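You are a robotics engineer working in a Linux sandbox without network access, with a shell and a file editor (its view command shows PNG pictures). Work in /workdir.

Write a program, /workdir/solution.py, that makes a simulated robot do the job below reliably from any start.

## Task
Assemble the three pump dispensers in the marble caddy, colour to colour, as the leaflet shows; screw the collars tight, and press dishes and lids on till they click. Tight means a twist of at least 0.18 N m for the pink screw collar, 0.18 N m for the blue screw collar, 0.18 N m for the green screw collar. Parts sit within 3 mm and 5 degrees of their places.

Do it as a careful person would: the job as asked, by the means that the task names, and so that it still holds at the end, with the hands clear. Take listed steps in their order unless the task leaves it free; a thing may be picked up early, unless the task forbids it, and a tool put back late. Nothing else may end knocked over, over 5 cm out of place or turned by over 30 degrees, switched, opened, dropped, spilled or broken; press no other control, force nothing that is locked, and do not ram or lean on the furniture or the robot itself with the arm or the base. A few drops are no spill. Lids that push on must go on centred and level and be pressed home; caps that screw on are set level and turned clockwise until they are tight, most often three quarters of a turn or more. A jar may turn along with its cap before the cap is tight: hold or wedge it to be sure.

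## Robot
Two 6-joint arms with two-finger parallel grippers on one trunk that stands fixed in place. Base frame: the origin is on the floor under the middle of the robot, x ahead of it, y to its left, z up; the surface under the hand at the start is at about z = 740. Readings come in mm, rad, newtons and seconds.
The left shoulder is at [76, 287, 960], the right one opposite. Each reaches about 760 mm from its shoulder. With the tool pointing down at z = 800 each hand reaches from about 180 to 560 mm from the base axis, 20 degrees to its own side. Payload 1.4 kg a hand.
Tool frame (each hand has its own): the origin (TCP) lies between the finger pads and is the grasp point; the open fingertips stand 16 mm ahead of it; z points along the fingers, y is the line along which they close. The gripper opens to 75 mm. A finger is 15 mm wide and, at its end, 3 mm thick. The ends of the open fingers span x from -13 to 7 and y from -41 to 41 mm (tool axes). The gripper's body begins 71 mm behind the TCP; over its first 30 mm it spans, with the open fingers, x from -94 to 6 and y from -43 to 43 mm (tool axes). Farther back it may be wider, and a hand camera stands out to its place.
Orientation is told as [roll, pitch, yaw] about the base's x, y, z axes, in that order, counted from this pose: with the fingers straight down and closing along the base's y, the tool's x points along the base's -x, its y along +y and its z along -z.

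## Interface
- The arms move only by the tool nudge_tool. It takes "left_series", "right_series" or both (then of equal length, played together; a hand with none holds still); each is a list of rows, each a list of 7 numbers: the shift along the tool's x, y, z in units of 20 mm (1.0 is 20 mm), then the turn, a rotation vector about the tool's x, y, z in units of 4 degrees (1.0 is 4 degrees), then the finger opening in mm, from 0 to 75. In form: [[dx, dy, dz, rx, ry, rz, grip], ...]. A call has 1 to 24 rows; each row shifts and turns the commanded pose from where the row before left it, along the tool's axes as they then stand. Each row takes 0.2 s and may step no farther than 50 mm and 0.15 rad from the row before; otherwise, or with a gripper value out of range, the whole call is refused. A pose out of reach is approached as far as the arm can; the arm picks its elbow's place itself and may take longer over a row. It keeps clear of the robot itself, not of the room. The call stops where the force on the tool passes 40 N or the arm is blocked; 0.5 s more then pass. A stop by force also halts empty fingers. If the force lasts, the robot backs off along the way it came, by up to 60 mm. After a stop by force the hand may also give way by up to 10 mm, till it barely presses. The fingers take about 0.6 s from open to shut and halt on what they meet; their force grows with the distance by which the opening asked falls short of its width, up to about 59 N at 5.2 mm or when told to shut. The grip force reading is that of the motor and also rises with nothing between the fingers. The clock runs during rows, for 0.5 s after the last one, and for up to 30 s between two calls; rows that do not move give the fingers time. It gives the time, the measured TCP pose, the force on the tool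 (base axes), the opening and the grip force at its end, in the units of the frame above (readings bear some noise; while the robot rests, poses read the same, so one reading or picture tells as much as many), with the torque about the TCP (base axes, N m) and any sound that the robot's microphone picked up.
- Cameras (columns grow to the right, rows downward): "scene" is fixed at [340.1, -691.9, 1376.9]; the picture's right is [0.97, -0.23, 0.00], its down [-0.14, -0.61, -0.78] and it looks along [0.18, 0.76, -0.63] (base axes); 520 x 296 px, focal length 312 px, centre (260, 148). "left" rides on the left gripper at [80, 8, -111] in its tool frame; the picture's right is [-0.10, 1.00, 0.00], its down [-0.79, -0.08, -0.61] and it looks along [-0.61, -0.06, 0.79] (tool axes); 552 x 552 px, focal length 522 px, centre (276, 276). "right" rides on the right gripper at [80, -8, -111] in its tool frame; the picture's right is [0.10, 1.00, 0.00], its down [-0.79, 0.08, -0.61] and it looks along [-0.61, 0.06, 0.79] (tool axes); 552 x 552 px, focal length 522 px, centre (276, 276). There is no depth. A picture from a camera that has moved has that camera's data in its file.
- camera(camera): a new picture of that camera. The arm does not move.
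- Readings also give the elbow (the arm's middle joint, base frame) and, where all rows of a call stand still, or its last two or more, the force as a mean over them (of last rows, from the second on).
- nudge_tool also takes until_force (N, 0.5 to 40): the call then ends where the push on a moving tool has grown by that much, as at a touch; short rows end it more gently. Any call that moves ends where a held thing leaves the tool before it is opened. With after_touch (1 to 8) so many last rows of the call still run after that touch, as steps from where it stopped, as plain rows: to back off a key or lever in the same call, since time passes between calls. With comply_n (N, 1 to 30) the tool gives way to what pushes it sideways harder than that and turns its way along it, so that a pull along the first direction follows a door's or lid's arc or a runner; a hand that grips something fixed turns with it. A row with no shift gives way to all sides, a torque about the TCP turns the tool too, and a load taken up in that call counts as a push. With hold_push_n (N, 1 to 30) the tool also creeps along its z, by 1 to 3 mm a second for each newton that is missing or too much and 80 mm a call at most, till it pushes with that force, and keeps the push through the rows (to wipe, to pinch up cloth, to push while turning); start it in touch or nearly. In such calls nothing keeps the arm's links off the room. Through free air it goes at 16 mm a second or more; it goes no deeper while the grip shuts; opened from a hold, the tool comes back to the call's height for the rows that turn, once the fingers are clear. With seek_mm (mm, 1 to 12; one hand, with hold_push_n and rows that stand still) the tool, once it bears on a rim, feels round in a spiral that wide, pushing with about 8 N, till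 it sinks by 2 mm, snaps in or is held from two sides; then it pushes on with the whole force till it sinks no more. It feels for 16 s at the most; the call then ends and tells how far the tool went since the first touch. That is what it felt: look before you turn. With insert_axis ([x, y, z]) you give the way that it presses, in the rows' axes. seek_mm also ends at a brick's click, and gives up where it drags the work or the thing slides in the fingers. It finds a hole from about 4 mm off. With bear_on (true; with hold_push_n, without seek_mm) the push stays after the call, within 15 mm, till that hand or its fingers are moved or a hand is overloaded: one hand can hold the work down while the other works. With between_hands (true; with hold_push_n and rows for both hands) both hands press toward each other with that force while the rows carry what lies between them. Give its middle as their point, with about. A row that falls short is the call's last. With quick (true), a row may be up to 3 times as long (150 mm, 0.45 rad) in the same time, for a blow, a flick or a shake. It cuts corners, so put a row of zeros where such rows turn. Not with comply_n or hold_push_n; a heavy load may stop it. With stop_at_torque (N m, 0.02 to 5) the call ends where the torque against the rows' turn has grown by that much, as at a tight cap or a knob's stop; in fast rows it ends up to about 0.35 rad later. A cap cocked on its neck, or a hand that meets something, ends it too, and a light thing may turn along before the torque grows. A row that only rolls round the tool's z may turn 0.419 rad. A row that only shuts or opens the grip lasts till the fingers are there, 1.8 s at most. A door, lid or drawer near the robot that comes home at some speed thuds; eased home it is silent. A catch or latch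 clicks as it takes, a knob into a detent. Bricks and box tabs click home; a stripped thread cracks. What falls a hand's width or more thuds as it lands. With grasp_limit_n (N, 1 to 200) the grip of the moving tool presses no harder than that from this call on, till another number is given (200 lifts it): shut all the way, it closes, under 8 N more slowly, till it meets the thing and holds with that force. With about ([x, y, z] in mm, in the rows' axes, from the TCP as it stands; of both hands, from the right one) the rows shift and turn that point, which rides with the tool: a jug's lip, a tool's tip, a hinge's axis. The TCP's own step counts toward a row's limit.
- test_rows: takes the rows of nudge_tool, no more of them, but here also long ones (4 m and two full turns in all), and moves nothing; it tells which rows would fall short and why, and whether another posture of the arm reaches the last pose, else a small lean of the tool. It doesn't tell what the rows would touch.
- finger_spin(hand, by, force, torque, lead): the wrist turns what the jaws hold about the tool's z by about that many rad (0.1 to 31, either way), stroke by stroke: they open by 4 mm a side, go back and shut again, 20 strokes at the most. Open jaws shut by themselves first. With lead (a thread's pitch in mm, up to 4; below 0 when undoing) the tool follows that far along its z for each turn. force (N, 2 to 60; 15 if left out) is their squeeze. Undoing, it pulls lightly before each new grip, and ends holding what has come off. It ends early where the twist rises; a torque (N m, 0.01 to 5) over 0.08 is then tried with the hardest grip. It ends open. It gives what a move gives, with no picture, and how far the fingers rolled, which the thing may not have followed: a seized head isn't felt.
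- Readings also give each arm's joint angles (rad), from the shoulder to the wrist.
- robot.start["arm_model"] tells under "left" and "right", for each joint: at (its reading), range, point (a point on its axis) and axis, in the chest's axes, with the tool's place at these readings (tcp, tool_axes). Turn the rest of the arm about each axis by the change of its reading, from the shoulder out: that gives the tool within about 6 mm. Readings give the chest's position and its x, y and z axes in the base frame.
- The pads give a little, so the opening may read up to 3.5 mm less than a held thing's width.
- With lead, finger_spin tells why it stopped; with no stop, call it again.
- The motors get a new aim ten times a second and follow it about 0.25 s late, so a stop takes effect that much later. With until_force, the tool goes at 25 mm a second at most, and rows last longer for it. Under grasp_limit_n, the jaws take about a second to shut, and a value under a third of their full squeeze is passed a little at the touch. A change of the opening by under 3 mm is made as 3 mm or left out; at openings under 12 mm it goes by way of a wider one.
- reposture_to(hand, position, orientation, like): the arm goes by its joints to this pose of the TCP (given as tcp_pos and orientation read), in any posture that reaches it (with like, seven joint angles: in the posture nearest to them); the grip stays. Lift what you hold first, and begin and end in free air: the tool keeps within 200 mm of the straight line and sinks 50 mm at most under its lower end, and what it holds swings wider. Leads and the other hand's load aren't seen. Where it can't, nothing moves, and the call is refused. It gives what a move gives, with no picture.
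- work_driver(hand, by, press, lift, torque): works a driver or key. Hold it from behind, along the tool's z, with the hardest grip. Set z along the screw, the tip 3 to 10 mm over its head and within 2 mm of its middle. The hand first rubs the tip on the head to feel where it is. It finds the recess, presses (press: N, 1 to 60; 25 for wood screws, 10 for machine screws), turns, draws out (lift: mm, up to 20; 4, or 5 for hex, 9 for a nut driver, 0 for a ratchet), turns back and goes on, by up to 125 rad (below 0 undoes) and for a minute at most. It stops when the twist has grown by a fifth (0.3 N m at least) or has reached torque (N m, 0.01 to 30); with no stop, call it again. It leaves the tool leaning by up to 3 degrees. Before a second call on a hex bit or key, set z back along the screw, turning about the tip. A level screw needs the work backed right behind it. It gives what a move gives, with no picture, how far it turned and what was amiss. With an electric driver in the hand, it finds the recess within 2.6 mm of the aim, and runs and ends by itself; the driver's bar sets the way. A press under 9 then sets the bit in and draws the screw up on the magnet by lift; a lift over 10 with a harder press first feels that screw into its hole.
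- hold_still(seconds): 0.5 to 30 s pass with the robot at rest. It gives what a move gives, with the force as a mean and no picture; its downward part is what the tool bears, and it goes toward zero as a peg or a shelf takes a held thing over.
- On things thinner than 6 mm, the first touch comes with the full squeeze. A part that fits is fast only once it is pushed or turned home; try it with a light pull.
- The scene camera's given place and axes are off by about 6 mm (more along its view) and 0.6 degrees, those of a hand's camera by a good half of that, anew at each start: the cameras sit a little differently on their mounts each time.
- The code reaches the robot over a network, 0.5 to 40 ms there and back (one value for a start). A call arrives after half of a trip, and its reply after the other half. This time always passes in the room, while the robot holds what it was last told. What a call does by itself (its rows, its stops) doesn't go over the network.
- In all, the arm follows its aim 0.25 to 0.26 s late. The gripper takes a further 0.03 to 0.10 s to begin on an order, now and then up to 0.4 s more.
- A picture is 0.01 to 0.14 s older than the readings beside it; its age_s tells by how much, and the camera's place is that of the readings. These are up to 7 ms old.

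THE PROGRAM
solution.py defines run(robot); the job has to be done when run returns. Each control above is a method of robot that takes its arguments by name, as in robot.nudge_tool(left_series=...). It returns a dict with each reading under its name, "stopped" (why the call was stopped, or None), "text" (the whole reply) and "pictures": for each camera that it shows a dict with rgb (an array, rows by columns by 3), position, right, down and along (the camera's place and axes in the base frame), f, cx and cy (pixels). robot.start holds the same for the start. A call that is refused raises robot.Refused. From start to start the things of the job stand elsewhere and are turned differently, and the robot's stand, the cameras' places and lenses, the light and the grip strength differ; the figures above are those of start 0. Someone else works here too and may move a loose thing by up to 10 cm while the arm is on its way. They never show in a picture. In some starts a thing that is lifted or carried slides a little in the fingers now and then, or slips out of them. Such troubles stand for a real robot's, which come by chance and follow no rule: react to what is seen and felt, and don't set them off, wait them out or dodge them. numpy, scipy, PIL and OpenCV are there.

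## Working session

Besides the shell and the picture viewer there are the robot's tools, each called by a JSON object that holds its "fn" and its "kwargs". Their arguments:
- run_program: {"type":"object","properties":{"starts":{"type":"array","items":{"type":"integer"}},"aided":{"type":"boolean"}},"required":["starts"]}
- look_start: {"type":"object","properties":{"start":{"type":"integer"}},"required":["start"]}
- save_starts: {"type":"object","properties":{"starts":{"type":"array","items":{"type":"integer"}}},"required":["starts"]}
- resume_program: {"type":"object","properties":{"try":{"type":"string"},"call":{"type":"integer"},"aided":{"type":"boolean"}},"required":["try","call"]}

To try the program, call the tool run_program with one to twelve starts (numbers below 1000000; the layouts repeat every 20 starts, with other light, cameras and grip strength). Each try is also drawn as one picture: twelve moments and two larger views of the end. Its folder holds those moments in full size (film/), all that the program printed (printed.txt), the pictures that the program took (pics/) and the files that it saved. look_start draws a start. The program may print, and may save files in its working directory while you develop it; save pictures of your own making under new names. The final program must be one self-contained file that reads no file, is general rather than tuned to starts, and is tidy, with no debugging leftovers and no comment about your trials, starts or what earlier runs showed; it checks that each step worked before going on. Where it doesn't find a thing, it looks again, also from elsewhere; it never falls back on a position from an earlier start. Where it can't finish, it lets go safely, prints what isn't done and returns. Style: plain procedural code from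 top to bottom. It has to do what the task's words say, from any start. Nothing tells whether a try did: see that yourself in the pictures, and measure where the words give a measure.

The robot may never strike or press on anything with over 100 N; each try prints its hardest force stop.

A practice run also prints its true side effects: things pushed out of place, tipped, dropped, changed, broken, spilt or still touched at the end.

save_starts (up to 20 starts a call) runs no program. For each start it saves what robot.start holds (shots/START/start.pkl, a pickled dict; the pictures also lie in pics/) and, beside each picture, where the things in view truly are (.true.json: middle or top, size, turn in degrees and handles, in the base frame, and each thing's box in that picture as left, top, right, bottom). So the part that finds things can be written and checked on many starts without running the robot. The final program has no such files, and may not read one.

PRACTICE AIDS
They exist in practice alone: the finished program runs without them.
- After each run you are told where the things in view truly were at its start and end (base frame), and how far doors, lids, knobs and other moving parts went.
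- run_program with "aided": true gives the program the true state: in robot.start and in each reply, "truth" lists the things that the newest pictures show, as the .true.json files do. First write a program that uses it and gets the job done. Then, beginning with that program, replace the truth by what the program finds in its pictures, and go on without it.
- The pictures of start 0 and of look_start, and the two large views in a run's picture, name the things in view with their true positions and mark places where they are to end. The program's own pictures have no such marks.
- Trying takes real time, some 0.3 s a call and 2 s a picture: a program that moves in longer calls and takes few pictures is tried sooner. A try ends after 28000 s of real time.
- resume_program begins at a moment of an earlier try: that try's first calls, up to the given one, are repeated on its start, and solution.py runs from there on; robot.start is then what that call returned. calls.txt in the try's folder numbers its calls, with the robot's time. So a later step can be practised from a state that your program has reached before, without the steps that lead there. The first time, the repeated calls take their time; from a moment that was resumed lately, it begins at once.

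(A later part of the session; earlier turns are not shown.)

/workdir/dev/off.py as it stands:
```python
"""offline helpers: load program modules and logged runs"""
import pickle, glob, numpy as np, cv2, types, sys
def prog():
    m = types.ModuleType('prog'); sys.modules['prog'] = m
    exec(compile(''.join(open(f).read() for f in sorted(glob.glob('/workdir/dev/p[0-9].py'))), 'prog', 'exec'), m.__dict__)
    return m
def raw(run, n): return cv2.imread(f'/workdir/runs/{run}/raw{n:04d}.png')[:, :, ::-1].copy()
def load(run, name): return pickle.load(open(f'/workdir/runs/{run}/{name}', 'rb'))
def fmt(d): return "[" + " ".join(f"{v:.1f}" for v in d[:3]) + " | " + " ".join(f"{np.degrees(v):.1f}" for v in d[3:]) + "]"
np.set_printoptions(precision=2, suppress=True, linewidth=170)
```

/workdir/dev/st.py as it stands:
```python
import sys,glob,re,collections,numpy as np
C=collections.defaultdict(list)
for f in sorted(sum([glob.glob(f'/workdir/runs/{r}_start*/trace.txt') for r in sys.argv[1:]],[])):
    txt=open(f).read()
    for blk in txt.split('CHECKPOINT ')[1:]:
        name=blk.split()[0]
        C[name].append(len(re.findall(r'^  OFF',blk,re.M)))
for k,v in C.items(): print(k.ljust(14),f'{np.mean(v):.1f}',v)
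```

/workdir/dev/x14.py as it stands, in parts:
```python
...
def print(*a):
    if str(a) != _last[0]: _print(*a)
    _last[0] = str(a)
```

{"fn": "run_program", "kwargs": {"starts": [115,116,117,118,119,120,121,122,123,124,125,126], "aided": true}}

```text
start 115: the program ran to its end; ended at 1228 s after 654 calls; force stops 0; side effects: none; picture: runs/031_start115/film.png
truly, at the start (base frame, mm): marble dispenser caddy middle [483.0, 40.0, 753.0], turned -90.0 degrees; pink square bottle middle [499.0, 366.0, 789.0], turned -94.0 degrees; pink pump core middle [385.0, 298.0, 795.0], turned -94.0 degrees; blue square bottle middle [495.0, 291.0, 789.0], turned -94.0 degrees; green square bottle middle [504.0, 441.0, 789.0], turned -94.0 degrees; pink screw collar middle [350.0, -179.0, 758.0], turned -89.0 degrees; steel pump dish middle [428.0, -178.0, 757.0], turned -89.0 degrees; pink dust lid middle [508.0, -327.0, 767.0], turned -89.0 degrees; blue screw collar middle [351.0, -254.0, 758.0], turned -89.0 degrees; steel pump dish middle [429.0, -253.0, 757.0], turned -89.0 degrees; blue dust lid middle [506.0, -177.0, 767.0], turned -89.0 degrees; green screw collar middle [352.0, -329.0, 758.0], turned -89.0 degrees; steel pump dish middle [430.0, -328.0, 757.0], turned -89.0 degrees; green dust lid middle [507.0, -252.0, 767.0], turned -89.0 degrees; right pump dispenser parts board middle [429.0, -253.0, 744.0], turned -89.0 degrees; left pump dispenser parts board middle [449.0, 369.0, 762.0], turned -94.0 degrees
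truly, at the end (base frame, mm): marble dispenser caddy middle [483.0, 40.0, 753.0], turned -90.0 degrees; pink square bottle middle [487.0, 108.0, 789.0], turned -90.0 degrees; pink pump core middle [487.0, 108.0, 813.0], turned -115.0 degrees; blue square bottle middle [487.0, 40.0, 789.0], turned -90.0 degrees; blue pump core middle [487.0, 40.0, 813.0], turned -150.0 degrees; green square bottle middle [487.0, -28.0, 789.0], turned -90.0 degrees; green pump core middle [487.0, -28.0, 813.0], turned -136.0 degrees; pink dust lid middle [487.0, 108.0, 854.0], turned -42.0 degrees; blue dust lid middle [487.0, 41.0, 854.0], turned -66.0 degrees; green dust lid middle [487.0, -28.0, 854.0], turned -63.0 degrees; left pump dispenser parts board middle [448.0, 369.0, 762.0], turned -93.0 degrees; right pump dispenser parts board middle [429.0, -253.0, 744.0], turned -89.0 degrees
All three dispensers are assembled.
cpu 185 calls 654

start 116: the program ran to its end; ended at 1334 s after 707 calls; force stops 0; side effects: none; picture: runs/031_start116/film.png
truly, at the start (base frame, mm): marble dispenser caddy middle [483.0, 40.0, 753.0], turned -90.0 degrees; pink square bottle middle [501.0, 371.0, 789.0], turned -104.0 degrees; pink pump core middle [376.0, 326.0, 795.0], turned -104.0 degrees; blue square bottle middle [482.0, 299.0, 789.0], turned -104.0 degrees; blue pump core middle [413.0, 471.0, 795.0], turned -104.0 degrees; green square bottle middle [519.0, 444.0, 789.0], turned -104.0 degrees; green pump core middle [394.0, 399.0, 795.0], turned -104.0 degrees; pink screw collar middle [334.0, -170.0, 758.0], turned -93.0 degrees; steel pump dish middle [412.0, -174.0, 757.0], turned -93.0 degrees; pink dust lid middle [483.0, -327.0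, 767.0], turned -93.0 degrees; blue screw collar middle [331.0, -245.0, 758.0], turned -93.0 degrees; steel pump dish middle [409.0, -249.0, 757.0], turned -93.0 degrees; blue dust lid middle [490.0, -178.0, 767.0], turned -93.0 degrees; green screw collar middle [327.0, -320.0, 758.0], turned -93.0 degrees; steel pump dish middle [405.0, -324.0, 757.0], turned -93.0 degrees; green dust lid middle [487.0, -253.0, 767.0], turned -93.0 degrees
truly, at the end (base frame, mm): marble dispenser caddy middle [483.0, 40.0, 753.0], turned -90.0 degrees; pink square bottle middle [487.0, 108.0, 789.0], turned -90.0 degrees; pink pump core middle [487.0, 108.0, 813.0], turned -133.0 degrees; blue square bottle middle [487.0, 40.0, 789.0], turned -90.0 degrees; blue pump core middle [487.0, 40.0, 813.0], turned -158.0 degrees; green square bottle middle [487.0, -28.0, 789.0], turned -90.0 degrees; green pump core middle [487.0, -28.0, 813.0], turned -156.0 degrees; pink dust lid middle [487.0, 108.0, 854.0], turned -46.0 degrees; blue dust lid middle [487.0, 40.0, 854.0], turned -70.0 degrees; green dust lid middle [487.0, -28.0, 854.0], turned -66.0 degrees; left pump dispenser parts board middle [451.0, 383.0, 762.0], turned -104.0 degrees; right pump dispenser parts board middle [409.0, -249.0, 744.0], turned -93.0 degrees
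All three dispensers are assembled.
cpu 187 calls 707

start 117: the program ran to its end; ended at 1258 s after 679 calls; force stops 0; side effects: none; picture: runs/031_start117/film.png
truly, at the start (base frame, mm): marble dispenser caddy middle [483.0, 40.0, 753.0], turned -90.0 degrees; pink square bottle middle [503.0, 384.0, 789.0], turned -85.0 degrees; pink pump core middle [400.0, 300.0, 795.0], turned -85.0 degrees; blue square bottle middle [509.0, 309.0, 789.0], turned -85.0 degrees; green square bottle middle [496.0, 459.0, 789.0], turned -85.0 degrees; green pump core middle [393.0, 374.0, 795.0], turned -85.0 degrees; pink screw collar middle [355.0, -167.0, 758.0], turned -94.0 degrees; steel pump dish middle [433.0, -173.0, 757.0], turned -94.0 degrees; pink dust lid middle [499.0, -328.0, 767.0], turned -94.0 degrees; blue screw collar middle [349.0, -242.0, 758.0], turned -94.0 degrees; steel pump dish middle [427.0, -247.0, 757.0], turned -94.0 degrees; blue dust lid middle [511.0, -179.0, 767.0], turned -94.0 degrees; green screw collar middle [344.0, -316.0, 758.0], turned -94.0 degrees; steel pump dish middle [422.0, -322.0, 757.0], turned -94.0 degrees; green dust lid middle [505.0, -253.0, 767.0], turned -94.0 degrees; right pump dispenser parts board middle [427.0, -247.0, 744.0], turned -94.0 degrees
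truly, at the end (base frame, mm): marble dispenser caddy middle [483.0, 40.0, 753.0], turned -90.0 degrees; pink square bottle middle [487.0, 108.0, 789.0], turned -90.0 degrees; pink pump core middle [487.0, 108.0, 813.0], turned -112.0 degrees; blue square bottle middle [488.0, 40.0, 789.0], turned -90.0 degrees; blue pump core middle [488.0, 40.0, 813.0], turned -135.0 degrees; green square bottle middle [487.0, -28.0, 789.0], turned -90.0 degrees; green pump core middle [487.0, -28.0, 813.0], turned -135.0 degrees; blue dust lid middle [488.0, 40.0, 854.0], turned -71.0 degrees; green dust lid middle [487.0, -28.0, 854.0], turned -70.0 degrees; left pump dispenser parts board middle [452.0, 379.0, 762.0], turned -85.0 degrees; right pump dispenser parts board middle [427.0, -247.0, 744.0], turned -94.0 degrees
All three dispensers are assembled.
cpu 185 calls 679

start 118: the program ran to its end; ended at 1276 s after 681 calls; force stops 0; side effects: none; picture: runs/031_start118/film.png
truly, at the start (base frame, mm): marble dispenser caddy middle [483.0, 40.0, 753.0], turned -90.0 degrees; pink square bottle middle [498.0, 345.0, 789.0], turned -90.0 degrees; pink pump core middle [388.0, 270.0, 795.0], turned -90.0 degrees; blue square bottle middle [498.0, 270.0, 789.0], turned -90.0 degrees; blue pump core middle [388.0, 420.0, 795.0], turned -90.0 degrees; green square bottle middle [498.0, 420.0, 789.0], turned -90.0 degrees; green pump core middle [388.0, 345.0, 795.0], turned -90.0 degrees; pink screw collar middle [365.0, -177.0, 758.0], turned -90.0 degrees; steel pump dish middle [443.0, -177.0, 757.0], turned -90.0 degrees; pink dust lid middle [521.0, -327.0, 767.0], turned -90.0 degrees; blue screw collar middle [365.0, -252.0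, 758.0], turned -90.0 degrees; steel pump dish middle [443.0, -252.0, 757.0], turned -90.0 degrees; blue dust lid middle [521.0, -177.0, 767.0], turned -90.0 degrees; green screw collar middle [365.0, -327.0, 758.0], turned -90.0 degrees; steel pump dish middle [443.0, -327.0, 757.0], turned -90.0 degrees; green dust lid middle [521.0, -252.0, 767.0], turned -90.0 degrees
truly, at the end (base frame, mm): marble dispenser caddy middle [483.0, 40.0, 753.0], turned -90.0 degrees; pink square bottle middle [487.0, 108.0, 789.0], turned -90.0 degrees; pink pump core middle [486.0, 108.0, 813.0], turned -113.0 degrees; blue square bottle middle [487.0, 40.0, 789.0], turned -90.0 degrees; blue pump core middle [487.0, 40.0, 813.0], turned -145.0 degrees; green square bottle middle [487.0, -28.0, 789.0], turned -90.0 degrees; green pump core middle [486.0, -28.0, 813.0], turned -136.0 degrees; pink dust lid middle [487.0, 108.0, 854.0], turned -42.0 degrees; blue dust lid middle [487.0, 40.0, 854.0], turned -66.0 degrees; green dust lid middle [487.0, -28.0, 854.0], turned -62.0 degrees; left pump dispenser parts board middle [447.0, 345.0, 762.0], turned -90.0 degrees; right pump dispenser parts board middle [443.0, -252.0, 744.0], turned -90.0 degrees
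All three dispensers are assembled.
cpu 187 calls 681

start 119: the program ran to its end; ended at 1243 s after 655 calls; force stops 0; side effects: none; picture: runs/031_start119/film.png
truly, at the start (base frame, mm): marble dispenser caddy middle [483.0, 40.0, 753.0], turned -90.0 degrees; pink square bottle middle [498.0, 345.0, 789.0], turned -99.0 degrees; pink pump core middle [377.0, 289.0, 795.0], turned -99.0 degrees; blue square bottle middle [485.0, 271.0, 789.0], turned -99.0 degrees; blue pump core middle [401.0, 437.0, 795.0], turned -99.0 degrees; green square bottle middle [510.0, 419.0, 789.0], turned -99.0 degrees; green pump core middle [389.0, 363.0, 795.0], turned -99.0 degrees; pink screw collar middle [358.0, -168.0, 758.0], turned -92.0 degrees; steel pump dish middle [436.0, -171.0, 757.0], turned -92.0 degrees; pink dust lid middle [508.0, -324.0, 767.0], turned -92.0 degrees; blue screw collar middle [355.0, -243.0, 758.0], turned -92.0 degrees; steel pump dish middle [433.0, -246.0, 757.0], turned -92.0 degrees; blue dust lid middle [514.0, -174.0, 767.0], turned -92.0 degrees; green screw collar middle [352.0, -318.0, 758.0], turned -92.0 degrees; steel pump dish middle [430.0, -321.0, 757.0], turned -92.0 degrees; green dust lid middle [511.0, -249.0, 767.0], turned -92.0 degrees
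truly, at the end (base frame, mm): marble dispenser caddy middle [483.0, 40.0, 753.0], turned -90.0 degrees; pink square bottle middle [487.0, 108.0, 789.0], turned -90.0 degrees; pink pump core middle [488.0, 108.0, 813.0], turned -119.0 degrees; blue square bottle middle [487.0, 40.0, 789.0], turned -90.0 degrees; blue pump core middle [488.0, 40.0, 813.0], turned -158.0 degrees; green square bottle middle [487.0, -28.0, 789.0], turned -90.0 degrees; green pump core middle [487.0, -28.0, 813.0], turned -147.0 degrees; pink dust lid middle [487.0, 108.0, 854.0], turned -46.0 degrees; blue dust lid middle [487.0, 40.0, 854.0], turned -70.0 degrees; green dust lid middle [487.0, -28.0, 854.0], turned -67.0 degrees; left pump dispenser parts board middle [447.0, 353.0, 762.0], turned -99.0 degrees; right pump dispenser parts board middle [433.0, -246.0, 744.0], turned -92.0 degrees
All three dispensers are assembled.
cpu 182 calls 655

start 120: the program ran to its end; ended at 1340 s after 710 calls; force stops 0; side effects: none; picture: runs/031_start120/film.png
truly, at the start (base frame, mm): marble dispenser caddy middle [483.0, 40.0, 753.0], turned -90.0 degrees; pink square bottle middle [493.0, 343.0, 789.0], turned -108.0 degrees; pink pump core middle [365.0, 306.0, 795.0], turned -108.0 degrees; blue square bottle middle [469.0, 271.0, 789.0], turned -108.0 degrees; blue pump core middle [412.0, 449.0, 795.0], turned -108.0 degrees; green square bottle middle [516.0, 414.0, 789.0], turned -108.0 degrees; green pump core middle [388.0, 377.0, 795.0], turned -108.0 degrees; pink screw collar middle [367.0, -167.0, 758.0], turned -93.0 degrees; steel pump dish middle [445.0, -171.0, 757.0], turned -93.0 degrees; pink dust lid middle [514.0, -325.0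, 767.0], turned -93.0 degrees; blue screw collar middle [363.0, -241.0, 758.0], turned -93.0 degrees; steel pump dish middle [441.0, -246.0, 757.0], turned -93.0 degrees; blue dust lid middle [523.0, -175.0, 767.0], turned -93.0 degrees; green screw collar middle [359.0, -316.0, 758.0], turned -93.0 degrees; steel pump dish middle [436.0, -321.0, 757.0], turned -93.0 degrees; green dust lid middle [518.0, -250.0, 767.0], turned -93.0 degrees
truly, at the end (base frame, mm): marble dispenser caddy middle [483.0, 40.0, 753.0], turned -90.0 degrees; pink square bottle middle [487.0, 108.0, 789.0], turned -90.0 degrees; pink pump core middle [487.0, 107.0, 813.0], turned -135.0 degrees; blue square bottle middle [487.0, 40.0, 789.0], turned -90.0 degrees; blue pump core middle [487.0, 40.0, 813.0], turned -159.0 degrees; green square bottle middle [487.0, -28.0, 789.0], turned -90.0 degrees; green pump core middle [487.0, -28.0, 813.0], turned -157.0 degrees; pink dust lid middle [487.0, 108.0, 854.0], turned -46.0 degrees; blue dust lid middle [487.0, 40.0, 854.0], turned -69.0 degrees; green dust lid middle [487.0, -28.0, 854.0], turned -67.0 degrees; left pump dispenser parts board middle [445.0, 358.0, 762.0], turned -108.0 degrees; right pump dispenser parts board middle [441.0, -246.0, 744.0], turned -93.0 degrees
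All three dispensers are assembled.
cpu 183 calls 710

start 121: the program ran to its end; ended at 1341 s after 701 calls; force stops 0; side effects: none; picture: runs/031_start121/film.png
truly, at the start (base frame, mm): marble dispenser caddy middle [483.0, 40.0, 753.0], turned -90.0 degrees; pink square bottle middle [499.0, 363.0, 789.0], turned -98.0 degrees; pink pump core middle [380.0, 304.0, 795.0], turned -98.0 degrees; blue square bottle middle [489.0, 289.0, 789.0], turned -98.0 degrees; blue pump core middle [401.0, 453.0, 795.0], turned -98.0 degrees; green square bottle middle [510.0, 437.0, 789.0], turned -98.0 degrees; green pump core middle [390.0, 379.0, 795.0], turned -98.0 degrees; pink screw collar middle [365.0, -177.0, 758.0], turned -90.0 degrees; steel pump dish middle [443.0, -177.0, 757.0], turned -90.0 degrees; pink dust lid middle [521.0, -327.0, 767.0], turned -90.0 degrees; blue screw collar middle [365.0, -252.0, 758.0], turned -90.0 degrees; steel pump dish middle [443.0, -252.0, 757.0], turned -90.0 degrees; blue dust lid middle [521.0, -177.0, 767.0], turned -90.0 degrees; green screw collar middle [365.0, -327.0, 758.0], turned -90.0 degrees; steel pump dish middle [443.0, -327.0, 757.0], turned -90.0 degrees; green dust lid middle [521.0, -252.0, 767.0], turned -90.0 degrees
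truly, at the end (base frame, mm): marble dispenser caddy middle [483.0, 40.0, 753.0], turned -90.0 degrees; pink square bottle middle [487.0, 108.0, 789.0], turned -90.0 degrees; pink pump core middle [487.0, 108.0, 813.0], turned -134.0 degrees; blue square bottle middle [487.0, 40.0, 789.0], turned -90.0 degrees; blue pump core middle [486.0, 39.0, 813.0], turned -154.0 degrees; green square bottle middle [487.0, -28.0, 789.0], turned -90.0 degrees; green pump core middle [486.0, -28.0, 813.0], turned -145.0 degrees; pink screw collar middle [487.0, 108.0, 831.0], turned -6.0 degrees; pink dust lid middle [487.0, 108.0, 854.0], turned -41.0 degrees; blue screw collar middle [487.0, 40.0, 831.0], turned 2.0 degrees; blue dust lid middle [487.0, 40.0, 854.0], turned -66.0 degrees; green screw collar middle [487.0, -28.0, 831.0], turned -61.0 degrees; green dust lid middle [487.0, -28.0, 854.0], turned -62.0 degrees; left pump dispenser parts board middle [449.0, 370.0, 762.0], turned -98.0 degrees; right pump dispenser parts board middle [443.0, -252.0, 744.0], turned -90.0 degrees
All three dispensers are assembled.
cpu 191 calls 701

start 122: the program ran to its end; ended at 1304 s after 699 calls; force stops 0; side effects: none; picture: runs/031_start122/film.png
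truly, at the start (base frame, mm): marble dispenser caddy middle [483.0, 40.0, 753.0], turned -90.0 degrees; pink square bottle middle [494.0, 366.0, 789.0], turned -89.0 degrees; pink pump core middle [384.0, 290.0, 795.0], turned -89.0 degrees; blue square bottle middle [494.0, 291.0, 789.0], turned -89.0 degrees; blue pump core middle [383.0, 440.0, 795.0], turned -89.0 degrees; green square bottle middle [493.0, 441.0, 789.0], turned -89.0 degrees; green pump core middle [384.0, 365.0, 795.0], turned -89.0 degrees; pink screw collar middle [342.0, -175.0, 758.0], turned -87.0 degrees; steel pump dish middle [419.0, -171.0, 757.0], turned -87.0 degrees; pink dust lid middle [506.0, -316.0, 767.0], turned -87.0 degrees; blue screw collar middle [346.0, -250.0, 758.0], turned -87.0 degrees; steel pump dish middle [424.0, -246.0, 757.0], turned -87.0 degrees; blue dust lid middle [497.0, -166.0, 767.0], turned -87.0 degrees; green screw collar middle [350.0, -325.0, 758.0], turned -87.0 degrees; steel pump dish middle [428.0, -320.0, 757.0], turned -87.0 degrees; green dust lid middle [502.0, -241.0, 767.0], turned -87.0 degrees
truly, at the end (base frame, mm): marble dispenser caddy middle [483.0, 40.0, 753.0], turned -90.0 degrees; pink square bottle middle [487.0, 108.0, 789.0], turned -90.0 degrees; pink pump core middle [487.0, 108.0, 813.0], turned -114.0 degrees; blue square bottle middle [487.0, 40.0, 789.0], turned -90.0 degrees; blue pump core middle [488.0, 40.0, 813.0], turned -134.0 degrees; green square bottle middle [487.0, -28.0, 789.0], turned -90.0 degrees; green pump core middle [487.0, -28.0, 813.0], turned -134.0 degrees; pink dust lid middle [487.0, 108.0, 854.0], turned -41.0 degrees; blue dust lid middle [487.0, 40.0, 854.0], turned -65.0 degrees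; left pump dispenser parts board middle [443.0, 366.0, 762.0], turned -89.0 degrees; right pump dispenser parts board middle [424.0, -246.0, 744.0], turned -87.0 degrees
All three dispensers are assembled.
cpu 185 calls 699

start 123: the program ran to its end; ended at 1284 s after 673 calls; force stops 0; side effects: none; picture: runs/031_start123/film.png
truly, at the start (base frame, mm): marble dispenser caddy middle [483.0, 40.0, 753.0], turned -90.0 degrees; pink square bottle middle [510.0, 365.0, 789.0], turned -95.0 degrees; pink pump core middle [395.0, 299.0, 795.0], turned -95.0 degrees; blue square bottle middle [504.0, 290.0, 789.0], turned -95.0 degrees; blue pump core middle [407.0, 448.0, 795.0], turned -95.0 degrees; green square bottle middle [516.0, 440.0, 789.0], turned -95.0 degrees; pink screw collar middle [363.0, -180.0, 758.0], turned -87.0 degrees; steel pump dish middle [441.0, -176.0, 757.0], turned -87.0 degrees; pink dust lid middle [527.0, -321.0, 767.0], turned -87.0 degrees; blue screw collar middle [367.0, -255.0, 758.0], turned -87.0 degrees; steel pump dish middle [445.0, -251.0, 757.0], turned -87.0 degrees; blue dust lid middle [519.0, -171.0, 767.0], turned -87.0 degrees; green screw collar middle [371.0, -330.0, 758.0], turned -87.0 degrees; steel pump dish middle [449.0, -325.0, 757.0], turned -87.0 degrees; green dust lid middle [523.0, -246.0, 767.0], turned -87.0 degrees; right pump dispenser parts board middle [445.0, -251.0, 744.0], turned -87.0 degrees
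truly, at the end (base frame, mm): marble dispenser caddy middle [483.0, 40.0, 753.0], turned -90.0 degrees; pink square bottle middle [487.0, 108.0, 789.0], turned -90.0 degrees; pink pump core middle [488.0, 108.0, 813.0], turned -115.0 degrees; blue square bottle middle [487.0, 40.0, 789.0], turned -90.0 degrees; blue pump core middle [487.0, 40.0, 813.0], turned -150.0 degrees; green square bottle middle [487.0, -28.0, 789.0], turned -90.0 degrees; green pump core middle [486.0, -28.0, 813.0], turned -140.0 degrees; pink dust lid middle [487.0, 108.0, 854.0], turned -66.0 degrees; blue dust lid middle [487.0, 40.0, 854.0], turned -64.0 degrees; green screw collar middle [487.0, -28.0, 831.0], turned -61.0 degrees; green dust lid middle [487.0, -28.0, 854.0], turned -62.0 degrees; left pump dispenser parts board middle [460.0, 369.0, 762.0], turned -95.0 degrees; right pump dispenser parts board middle [445.0, -251.0, 744.0], turned -87.0 degrees
the pink lid is not where it was
All three dispensers are assembled.
cpu 198 calls 673

start 124: the program ran to its end; ended at 1418 s after 736 calls; force stops 0; side effects: none; picture: runs/031_start124/film.png
truly, at the start (base frame, mm): marble dispenser caddy middle [483.0, 40.0, 753.0], turned -90.0 degrees; pink square bottle middle [518.0, 350.0, 789.0], turned -93.0 degrees; pink pump core middle [404.0, 282.0, 795.0], turned -93.0 degrees; blue square bottle middle [514.0, 275.0, 789.0], turned -93.0 degrees; blue pump core middle [413.0, 431.0, 795.0], turned -93.0 degrees; green square bottle middle [523.0, 425.0, 789.0], turned -93.0 degrees; green pump core middle [409.0, 356.0, 795.0], turned -93.0 degrees; pink screw collar middle [366.0, -170.0, 758.0], turned -93.0 degrees; steel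 pump dish middle [444.0, -174.0, 757.0], turned -93.0 degrees; pink dust lid middle [515.0, -328.0, 767.0], turned -93.0 degrees; blue screw collar middle [363.0, -245.0, 758.0], turned -93.0 degrees; steel pump dish middle [440.0, -249.0, 757.0], turned -93.0 degrees; blue dust lid middle [522.0, -178.0, 767.0], turned -93.0 degrees; green screw collar middle [359.0, -320.0, 758.0], turned -93.0 degrees; steel pump dish middle [437.0, -324.0, 757.0], turned -93.0 degrees; green dust lid middle [518.0, -253.0, 767.0], turned -93.0 degrees
truly, at the end (base frame, mm): marble dispenser caddy middle [483.0, 40.0, 753.0], turned -90.0 degrees; pink square bottle middle [487.0, 108.0, 789.0], turned -90.0 degrees; pink pump core middle [486.0, 108.0, 813.0], turned -113.0 degrees; blue square bottle middle [487.0, 40.0, 789.0], turned -90.0 degrees; blue pump core middle [487.0, 40.0, 813.0], turned -135.0 degrees; green square bottle middle [487.0, -28.0, 789.0], turned -90.0 degrees; green pump core middle [486.0, -28.0, 813.0], turned -138.0 degrees; pink dust lid middle [487.0, 108.0, 854.0], turned -45.0 degrees; blue dust lid middle [487.0, 40.0, 854.0], turned -68.0 degrees; green dust lid middle [487.0, -28.0, 854.0], turned -65.0 degrees; left pump dispenser parts board middle [467.0, 353.0, 762.0], turned -93.0 degrees; right pump dispenser parts board middle [440.0, -249.0, 744.0], turned -93.0 degrees
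All three dispensers are assembled.
cpu 196 calls 736

start 125: the program ran to its end; ended at 1312 s after 682 calls; force stops 0; side effects: none; picture: runs/031_start125/film.png
truly, at the start (base frame, mm): marble dispenser caddy middle [483.0, 40.0, 753.0], turned -90.0 degrees; pink square bottle middle [502.0, 377.0, 789.0], turned -76.0 degrees; pink pump core middle [413.0, 277.0, 795.0], turned -76.0 degrees; blue square bottle middle [520.0, 304.0, 789.0], turned -76.0 degrees; blue pump core middle [377.0, 423.0, 795.0], turned -76.0 degrees; green square bottle middle [484.0, 449.0, 789.0], turned -76.0 degrees; green pump core middle [395.0, 350.0, 795.0], turned -76.0 degrees; pink screw collar middle [365.0, -177.0, 758.0], turned -90.0 degrees; steel pump dish middle [443.0, -177.0, 757.0], turned -90.0 degrees; pink dust lid middle [521.0, -327.0, 767.0], turned -90.0 degrees; blue screw collar middle [365.0, -252.0, 758.0], turned -90.0 degrees; steel pump dish middle [443.0, -252.0, 757.0], turned -90.0 degrees; blue dust lid middle [521.0, -177.0, 767.0], turned -90.0 degrees; green screw collar middle [365.0, -327.0, 758.0], turned -90.0 degrees; steel pump dish middle [443.0, -327.0, 757.0], turned -90.0 degrees; green dust lid middle [521.0, -252.0, 767.0], turned -90.0 degrees
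truly, at the end (base frame, mm): marble dispenser caddy middle [483.0, 40.0, 753.0], turned -90.0 degrees; pink square bottle middle [487.0, 108.0, 789.0], turned -90.0 degrees; pink pump core middle [487.0, 108.0, 813.0], turned -89.0 degrees; blue square bottle middle [487.0, 40.0, 789.0], turned -90.0 degrees; blue pump core middle [487.0, 41.0, 813.0], turned -136.0 degrees; green square bottle middle [487.0, -28.0, 789.0], turned -90.0 degrees; pink dust lid middle [487.0, 108.0, 854.0], turned -45.0 degrees; blue dust lid middle [487.0, 40.0, 854.0], turned -67.0 degrees; green dust lid middle [487.0, -28.0, 854.0], turned -65.0 degrees; left pump dispenser parts board middle [452.0, 364.0, 762.0], turned -76.0 degrees; right pump dispenser parts board middle [443.0, -252.0, 744.0], turned -90.0 degrees
the pink bottle is not where it was
All three dispensers are assembled.
cpu 191 calls 682

start 126: the program ran to its end; ended at 1325 s after 705 calls; force stops 0; side effects: none; picture: runs/031_start126/film.png
truly, at the start (base frame, mm): marble dispenser caddy middle [483.0, 40.0, 753.0], turned -90.0 degrees; pink square bottle middle [497.0, 369.0, 789.0], turned -89.0 degrees; pink pump core middle [387.0, 293.0, 795.0], turned -89.0 degrees; blue square bottle middle [497.0, 294.0, 789.0], turned -89.0 degrees; blue pump core middle [386.0, 443.0, 795.0], turned -89.0 degrees; green square bottle middle [496.0, 444.0, 789.0], turned -89.0 degrees; green pump core middle [387.0, 368.0, 795.0], turned -89.0 degrees; pink screw collar middle [365.0, -177.0, 758.0], turned -90.0 degrees; steel pump dish middle [443.0, -177.0, 757.0], turned -90.0 degrees; pink dust lid middle [521.0, -327.0, 767.0], turned -90.0 degrees; blue screw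 collar middle [365.0, -252.0, 758.0], turned -90.0 degrees; steel pump dish middle [443.0, -252.0, 757.0], turned -90.0 degrees; blue dust lid middle [521.0, -177.0, 767.0], turned -90.0 degrees; green screw collar middle [365.0, -327.0, 758.0], turned -90.0 degrees; steel pump dish middle [443.0, -327.0, 757.0], turned -90.0 degrees; green dust lid middle [521.0, -252.0, 767.0], turned -90.0 degrees
truly, at the end (base frame, mm): marble dispenser caddy middle [483.0, 40.0, 753.0], turned -90.0 degrees; pink square bottle middle [487.0, 108.0, 789.0], turned -90.0 degrees; pink pump core middle [487.0, 108.0, 813.0], turned -112.0 degrees; blue square bottle middle [487.0, 40.0, 789.0], turned -90.0 degrees; blue pump core middle [486.0, 40.0, 813.0], turned -136.0 degrees; green square bottle middle [487.0, -28.0, 789.0], turned -90.0 degrees; green pump core middle [487.0, -28.0, 813.0], turned -135.0 degrees; pink dust lid middle [487.0, 108.0, 854.0], turned -43.0 degrees; blue dust lid middle [487.0, 40.0, 854.0], turned -67.0 degrees; green dust lid middle [487.0, -28.0, 854.0], turned -63.0 degrees; left pump dispenser parts board middle [446.0, 368.0, 762.0], turned -89.0 degrees; right pump dispenser parts board middle [443.0, -252.0, 744.0], turned -90.0 degrees
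the pink collar is not where it was
All three dispensers are assembled.
cpu 186 calls 705
```

```bash
cd /workdir; cat > /tmp/t9.py <<'E'
from off import *
import collections,re
for d in sorted(glob.glob(f'/workdir/runs/{sys.argv[1]}_start*')):
    run=d.split('/')[-1]; L=load(run,'log.pkl')
    heard=collections.Counter(str(r.get('heard')) for _,_,r in L if r.get('heard'))
    tq=[round(abs(r['right_ft_torque'][2]),2) for _,kw,r in L if 'torque' in str(r.get('stopped'))]
    F=max(np.linalg.norm(r[s+'_wrist_force']) for n,kw,r in L for s in ('left','right') if s+'_wrist_force' in r)
    print(run,dict(heard),'Tz at stops',tq,'maxF',round(F))
E
./py /tmp/t9.py 031; sed -n '/CHECKPOINT collar_blue/,/CHECKPOINT collar_green/p' runs/031_start121/trace.txt | grep -E "INSPECT|push|  !" | tail -14 | cut -c1-190; ./py dev/st.py $(ls runs | grep ^031) 2>&1 | tail -14 | cut -c1-160
```

```text
031_start115 {'snap': 6} Tz at stops [0.03, 0.01, 0.01, 0.12, 0.01, 0.06] maxF 5
031_start116 {'snap': 6} Tz at stops [0.04, 0.01, 0.01, 0.1, 0.06, 0.02] maxF 5
031_start117 {'snap': 6} Tz at stops [0.03, 0.05, 0.0, 0.02, 0.0, 0.02] maxF 6
031_start118 {'snap': 6} Tz at stops [0.01, 0.03, 0.02, 0.02, 0.04, 0.01] maxF 5
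031_start119 {'snap': 6} Tz at stops [0.02, 0.03, 0.07, 0.01, 0.03, 0.15] maxF 6
031_start120 {'snap': 6} Tz at stops [0.01, 0.03, 0.0, 0.01, 0.01, 0.02] maxF 6
031_start121 {'snap': 6} Tz at stops [0.01, 0.02, 0.01, 0.03, 0.0, 0.03] maxF 5
031_start122 {'snap': 6} Tz at stops [0.06, 0.04, 0.02, 0.01, 0.02, 0.02] maxF 5
031_start123 {'snap': 6} Tz at stops [0.01, 0.0, 0.01, 0.06, 0.03, 0.03] maxF 6
031_start124 {'snap': 6} Tz at stops [0.03, 0.03, 0.05, 0.0, 0.08, 0.04, 0.0] maxF 6
031_start125 {'snap': 6} Tz at stops [0.09, 0.02, 0.03, 0.11, 0.02, 0.04] maxF 6
031_start126 {'snap': 6} Tz at stops [0.02, 0.02, 0.0, 0.01, 0.01, 0.16] maxF 6
  push 4 rows 20 F [1.7, 1.6, 0.5] T [-0.01, -0.06, 0.04] yaw 9
  INSPECT [0.1 0.0 1.8 | -0.4 0.6 0.0] truth ([487.0, 40.0, 832.0], -153.0, 0) ([487.0, 40.0, 789.0], -91.0, 0)
  push 4 rows 20 F [0.0, 0.1, 0.0] T [-0.01, -0.02, 0.01] yaw 9
  INSPECT [0.2 0.1 1.2 | -0.2 0.6 0.0] truth ([487.0, 40.0, 832.0], 149.0, 0) ([487.0, 40.0, 789.0], -90.0, 0)
  push 4 rows 20 F [2.4, 2.0, 1.0] T [0.04, 0.02, 0.02] yaw 9
  INSPECT [0.0 0.1 0.7 | -0.5 0.3 0.0] truth ([487.0, 40.0, 831.0], 90.0, 0) ([487.0, 40.0, 789.0], -91.0, 0)
  push 4 rows 20 F [-1.2, -0.1, -0.2] T [0.0, -0.04, 0.03] yaw 9
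  INSPECT [0.1 0.3 0.2 | -0.2 0.5 0.0] truth ([487.0, 40.0, 831.0], 32.0, 0) ([487.0, 40.0, 789.0], -91.0, 0)
  !411 stopped in row 11 (right hand): the torque grew by the amount asked; the commanded pose is now the measured one None
  push 4 rows 20 F [-0.1, -0.6, 0.4] T [0.01, -0.02, -0.01] yaw 41
  INSPECT [0.1 0.2 -0.0 | -0.2 0.4 0.0] truth ([487.0, 40.0, 831.0], 5.0, 0) ([487.0, 40.0, 789.0], -90.0, 0)
  !418 stopped in row 3 (right hand): the torque grew by the amount asked; the commanded pose is now the measured one None
  push 4 rows 20 F [-2.3, -1.7, -0.7] T [0.03, -0.02, 0.03] yaw 66
  INSPECT [0.3 0.3 -0.0 | -0.4 0.1 0.0] truth ([487.0, 40.0, 831.0], 2.0, 0) ([487.0, 40.0, 789.0], -90.0, 0)
```

View /workdir/runs/031_start122/film.png

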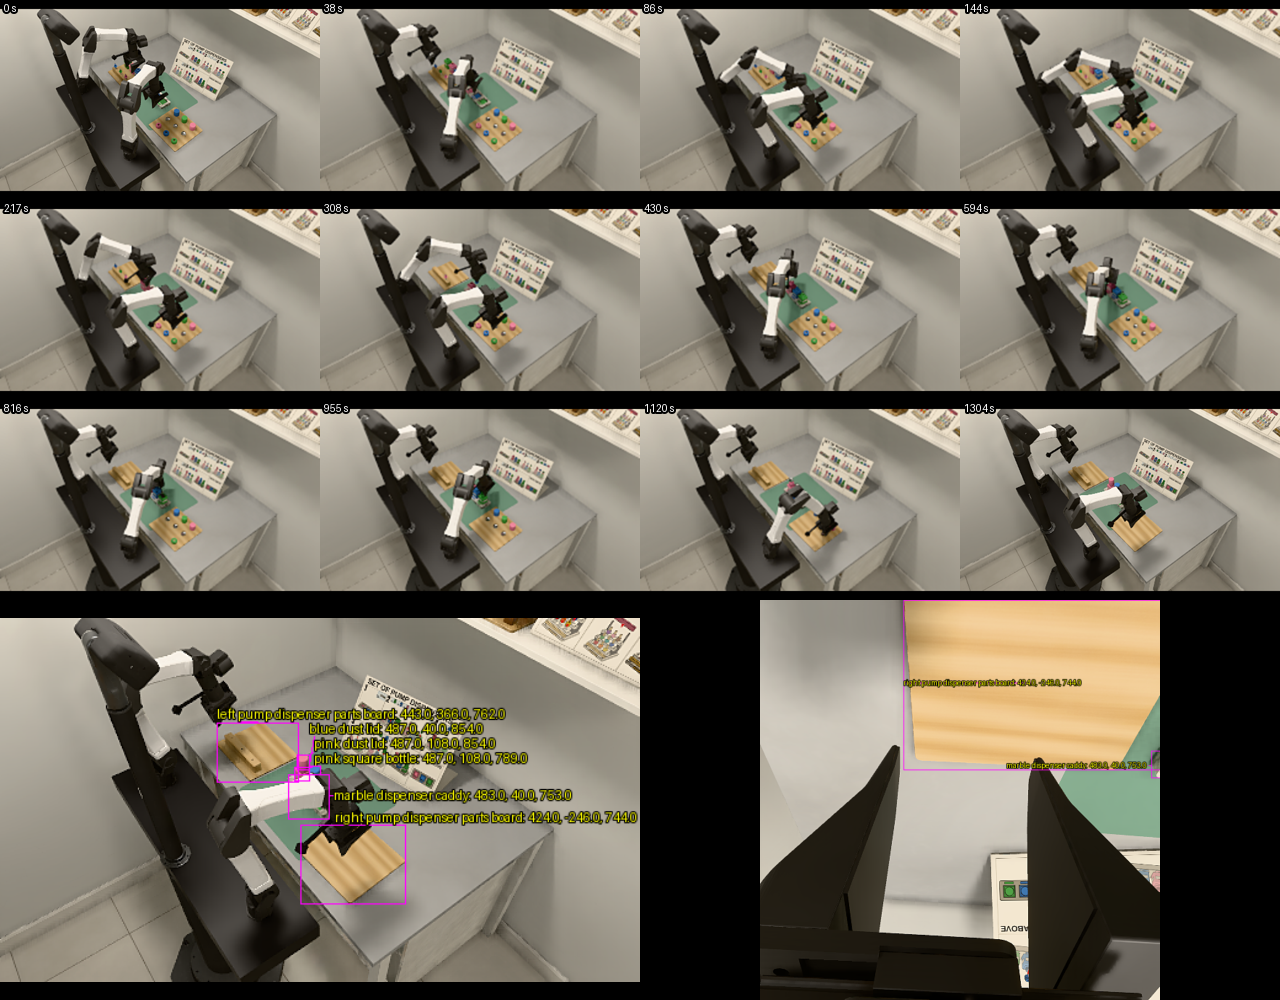

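```bash
cd /workdir; cat dev/build.sh; wc -l dev/p?.py
```

```text
#!/bin/bash
cd /workdir/dev; cat p[0-9].py "$@" > ../solution.py
  448 dev/p1.py
  263 dev/p2.py
  352 dev/p3.py
  146 dev/p4.py
  246 dev/p5.py
  136 dev/p6.py
 1591 total
```

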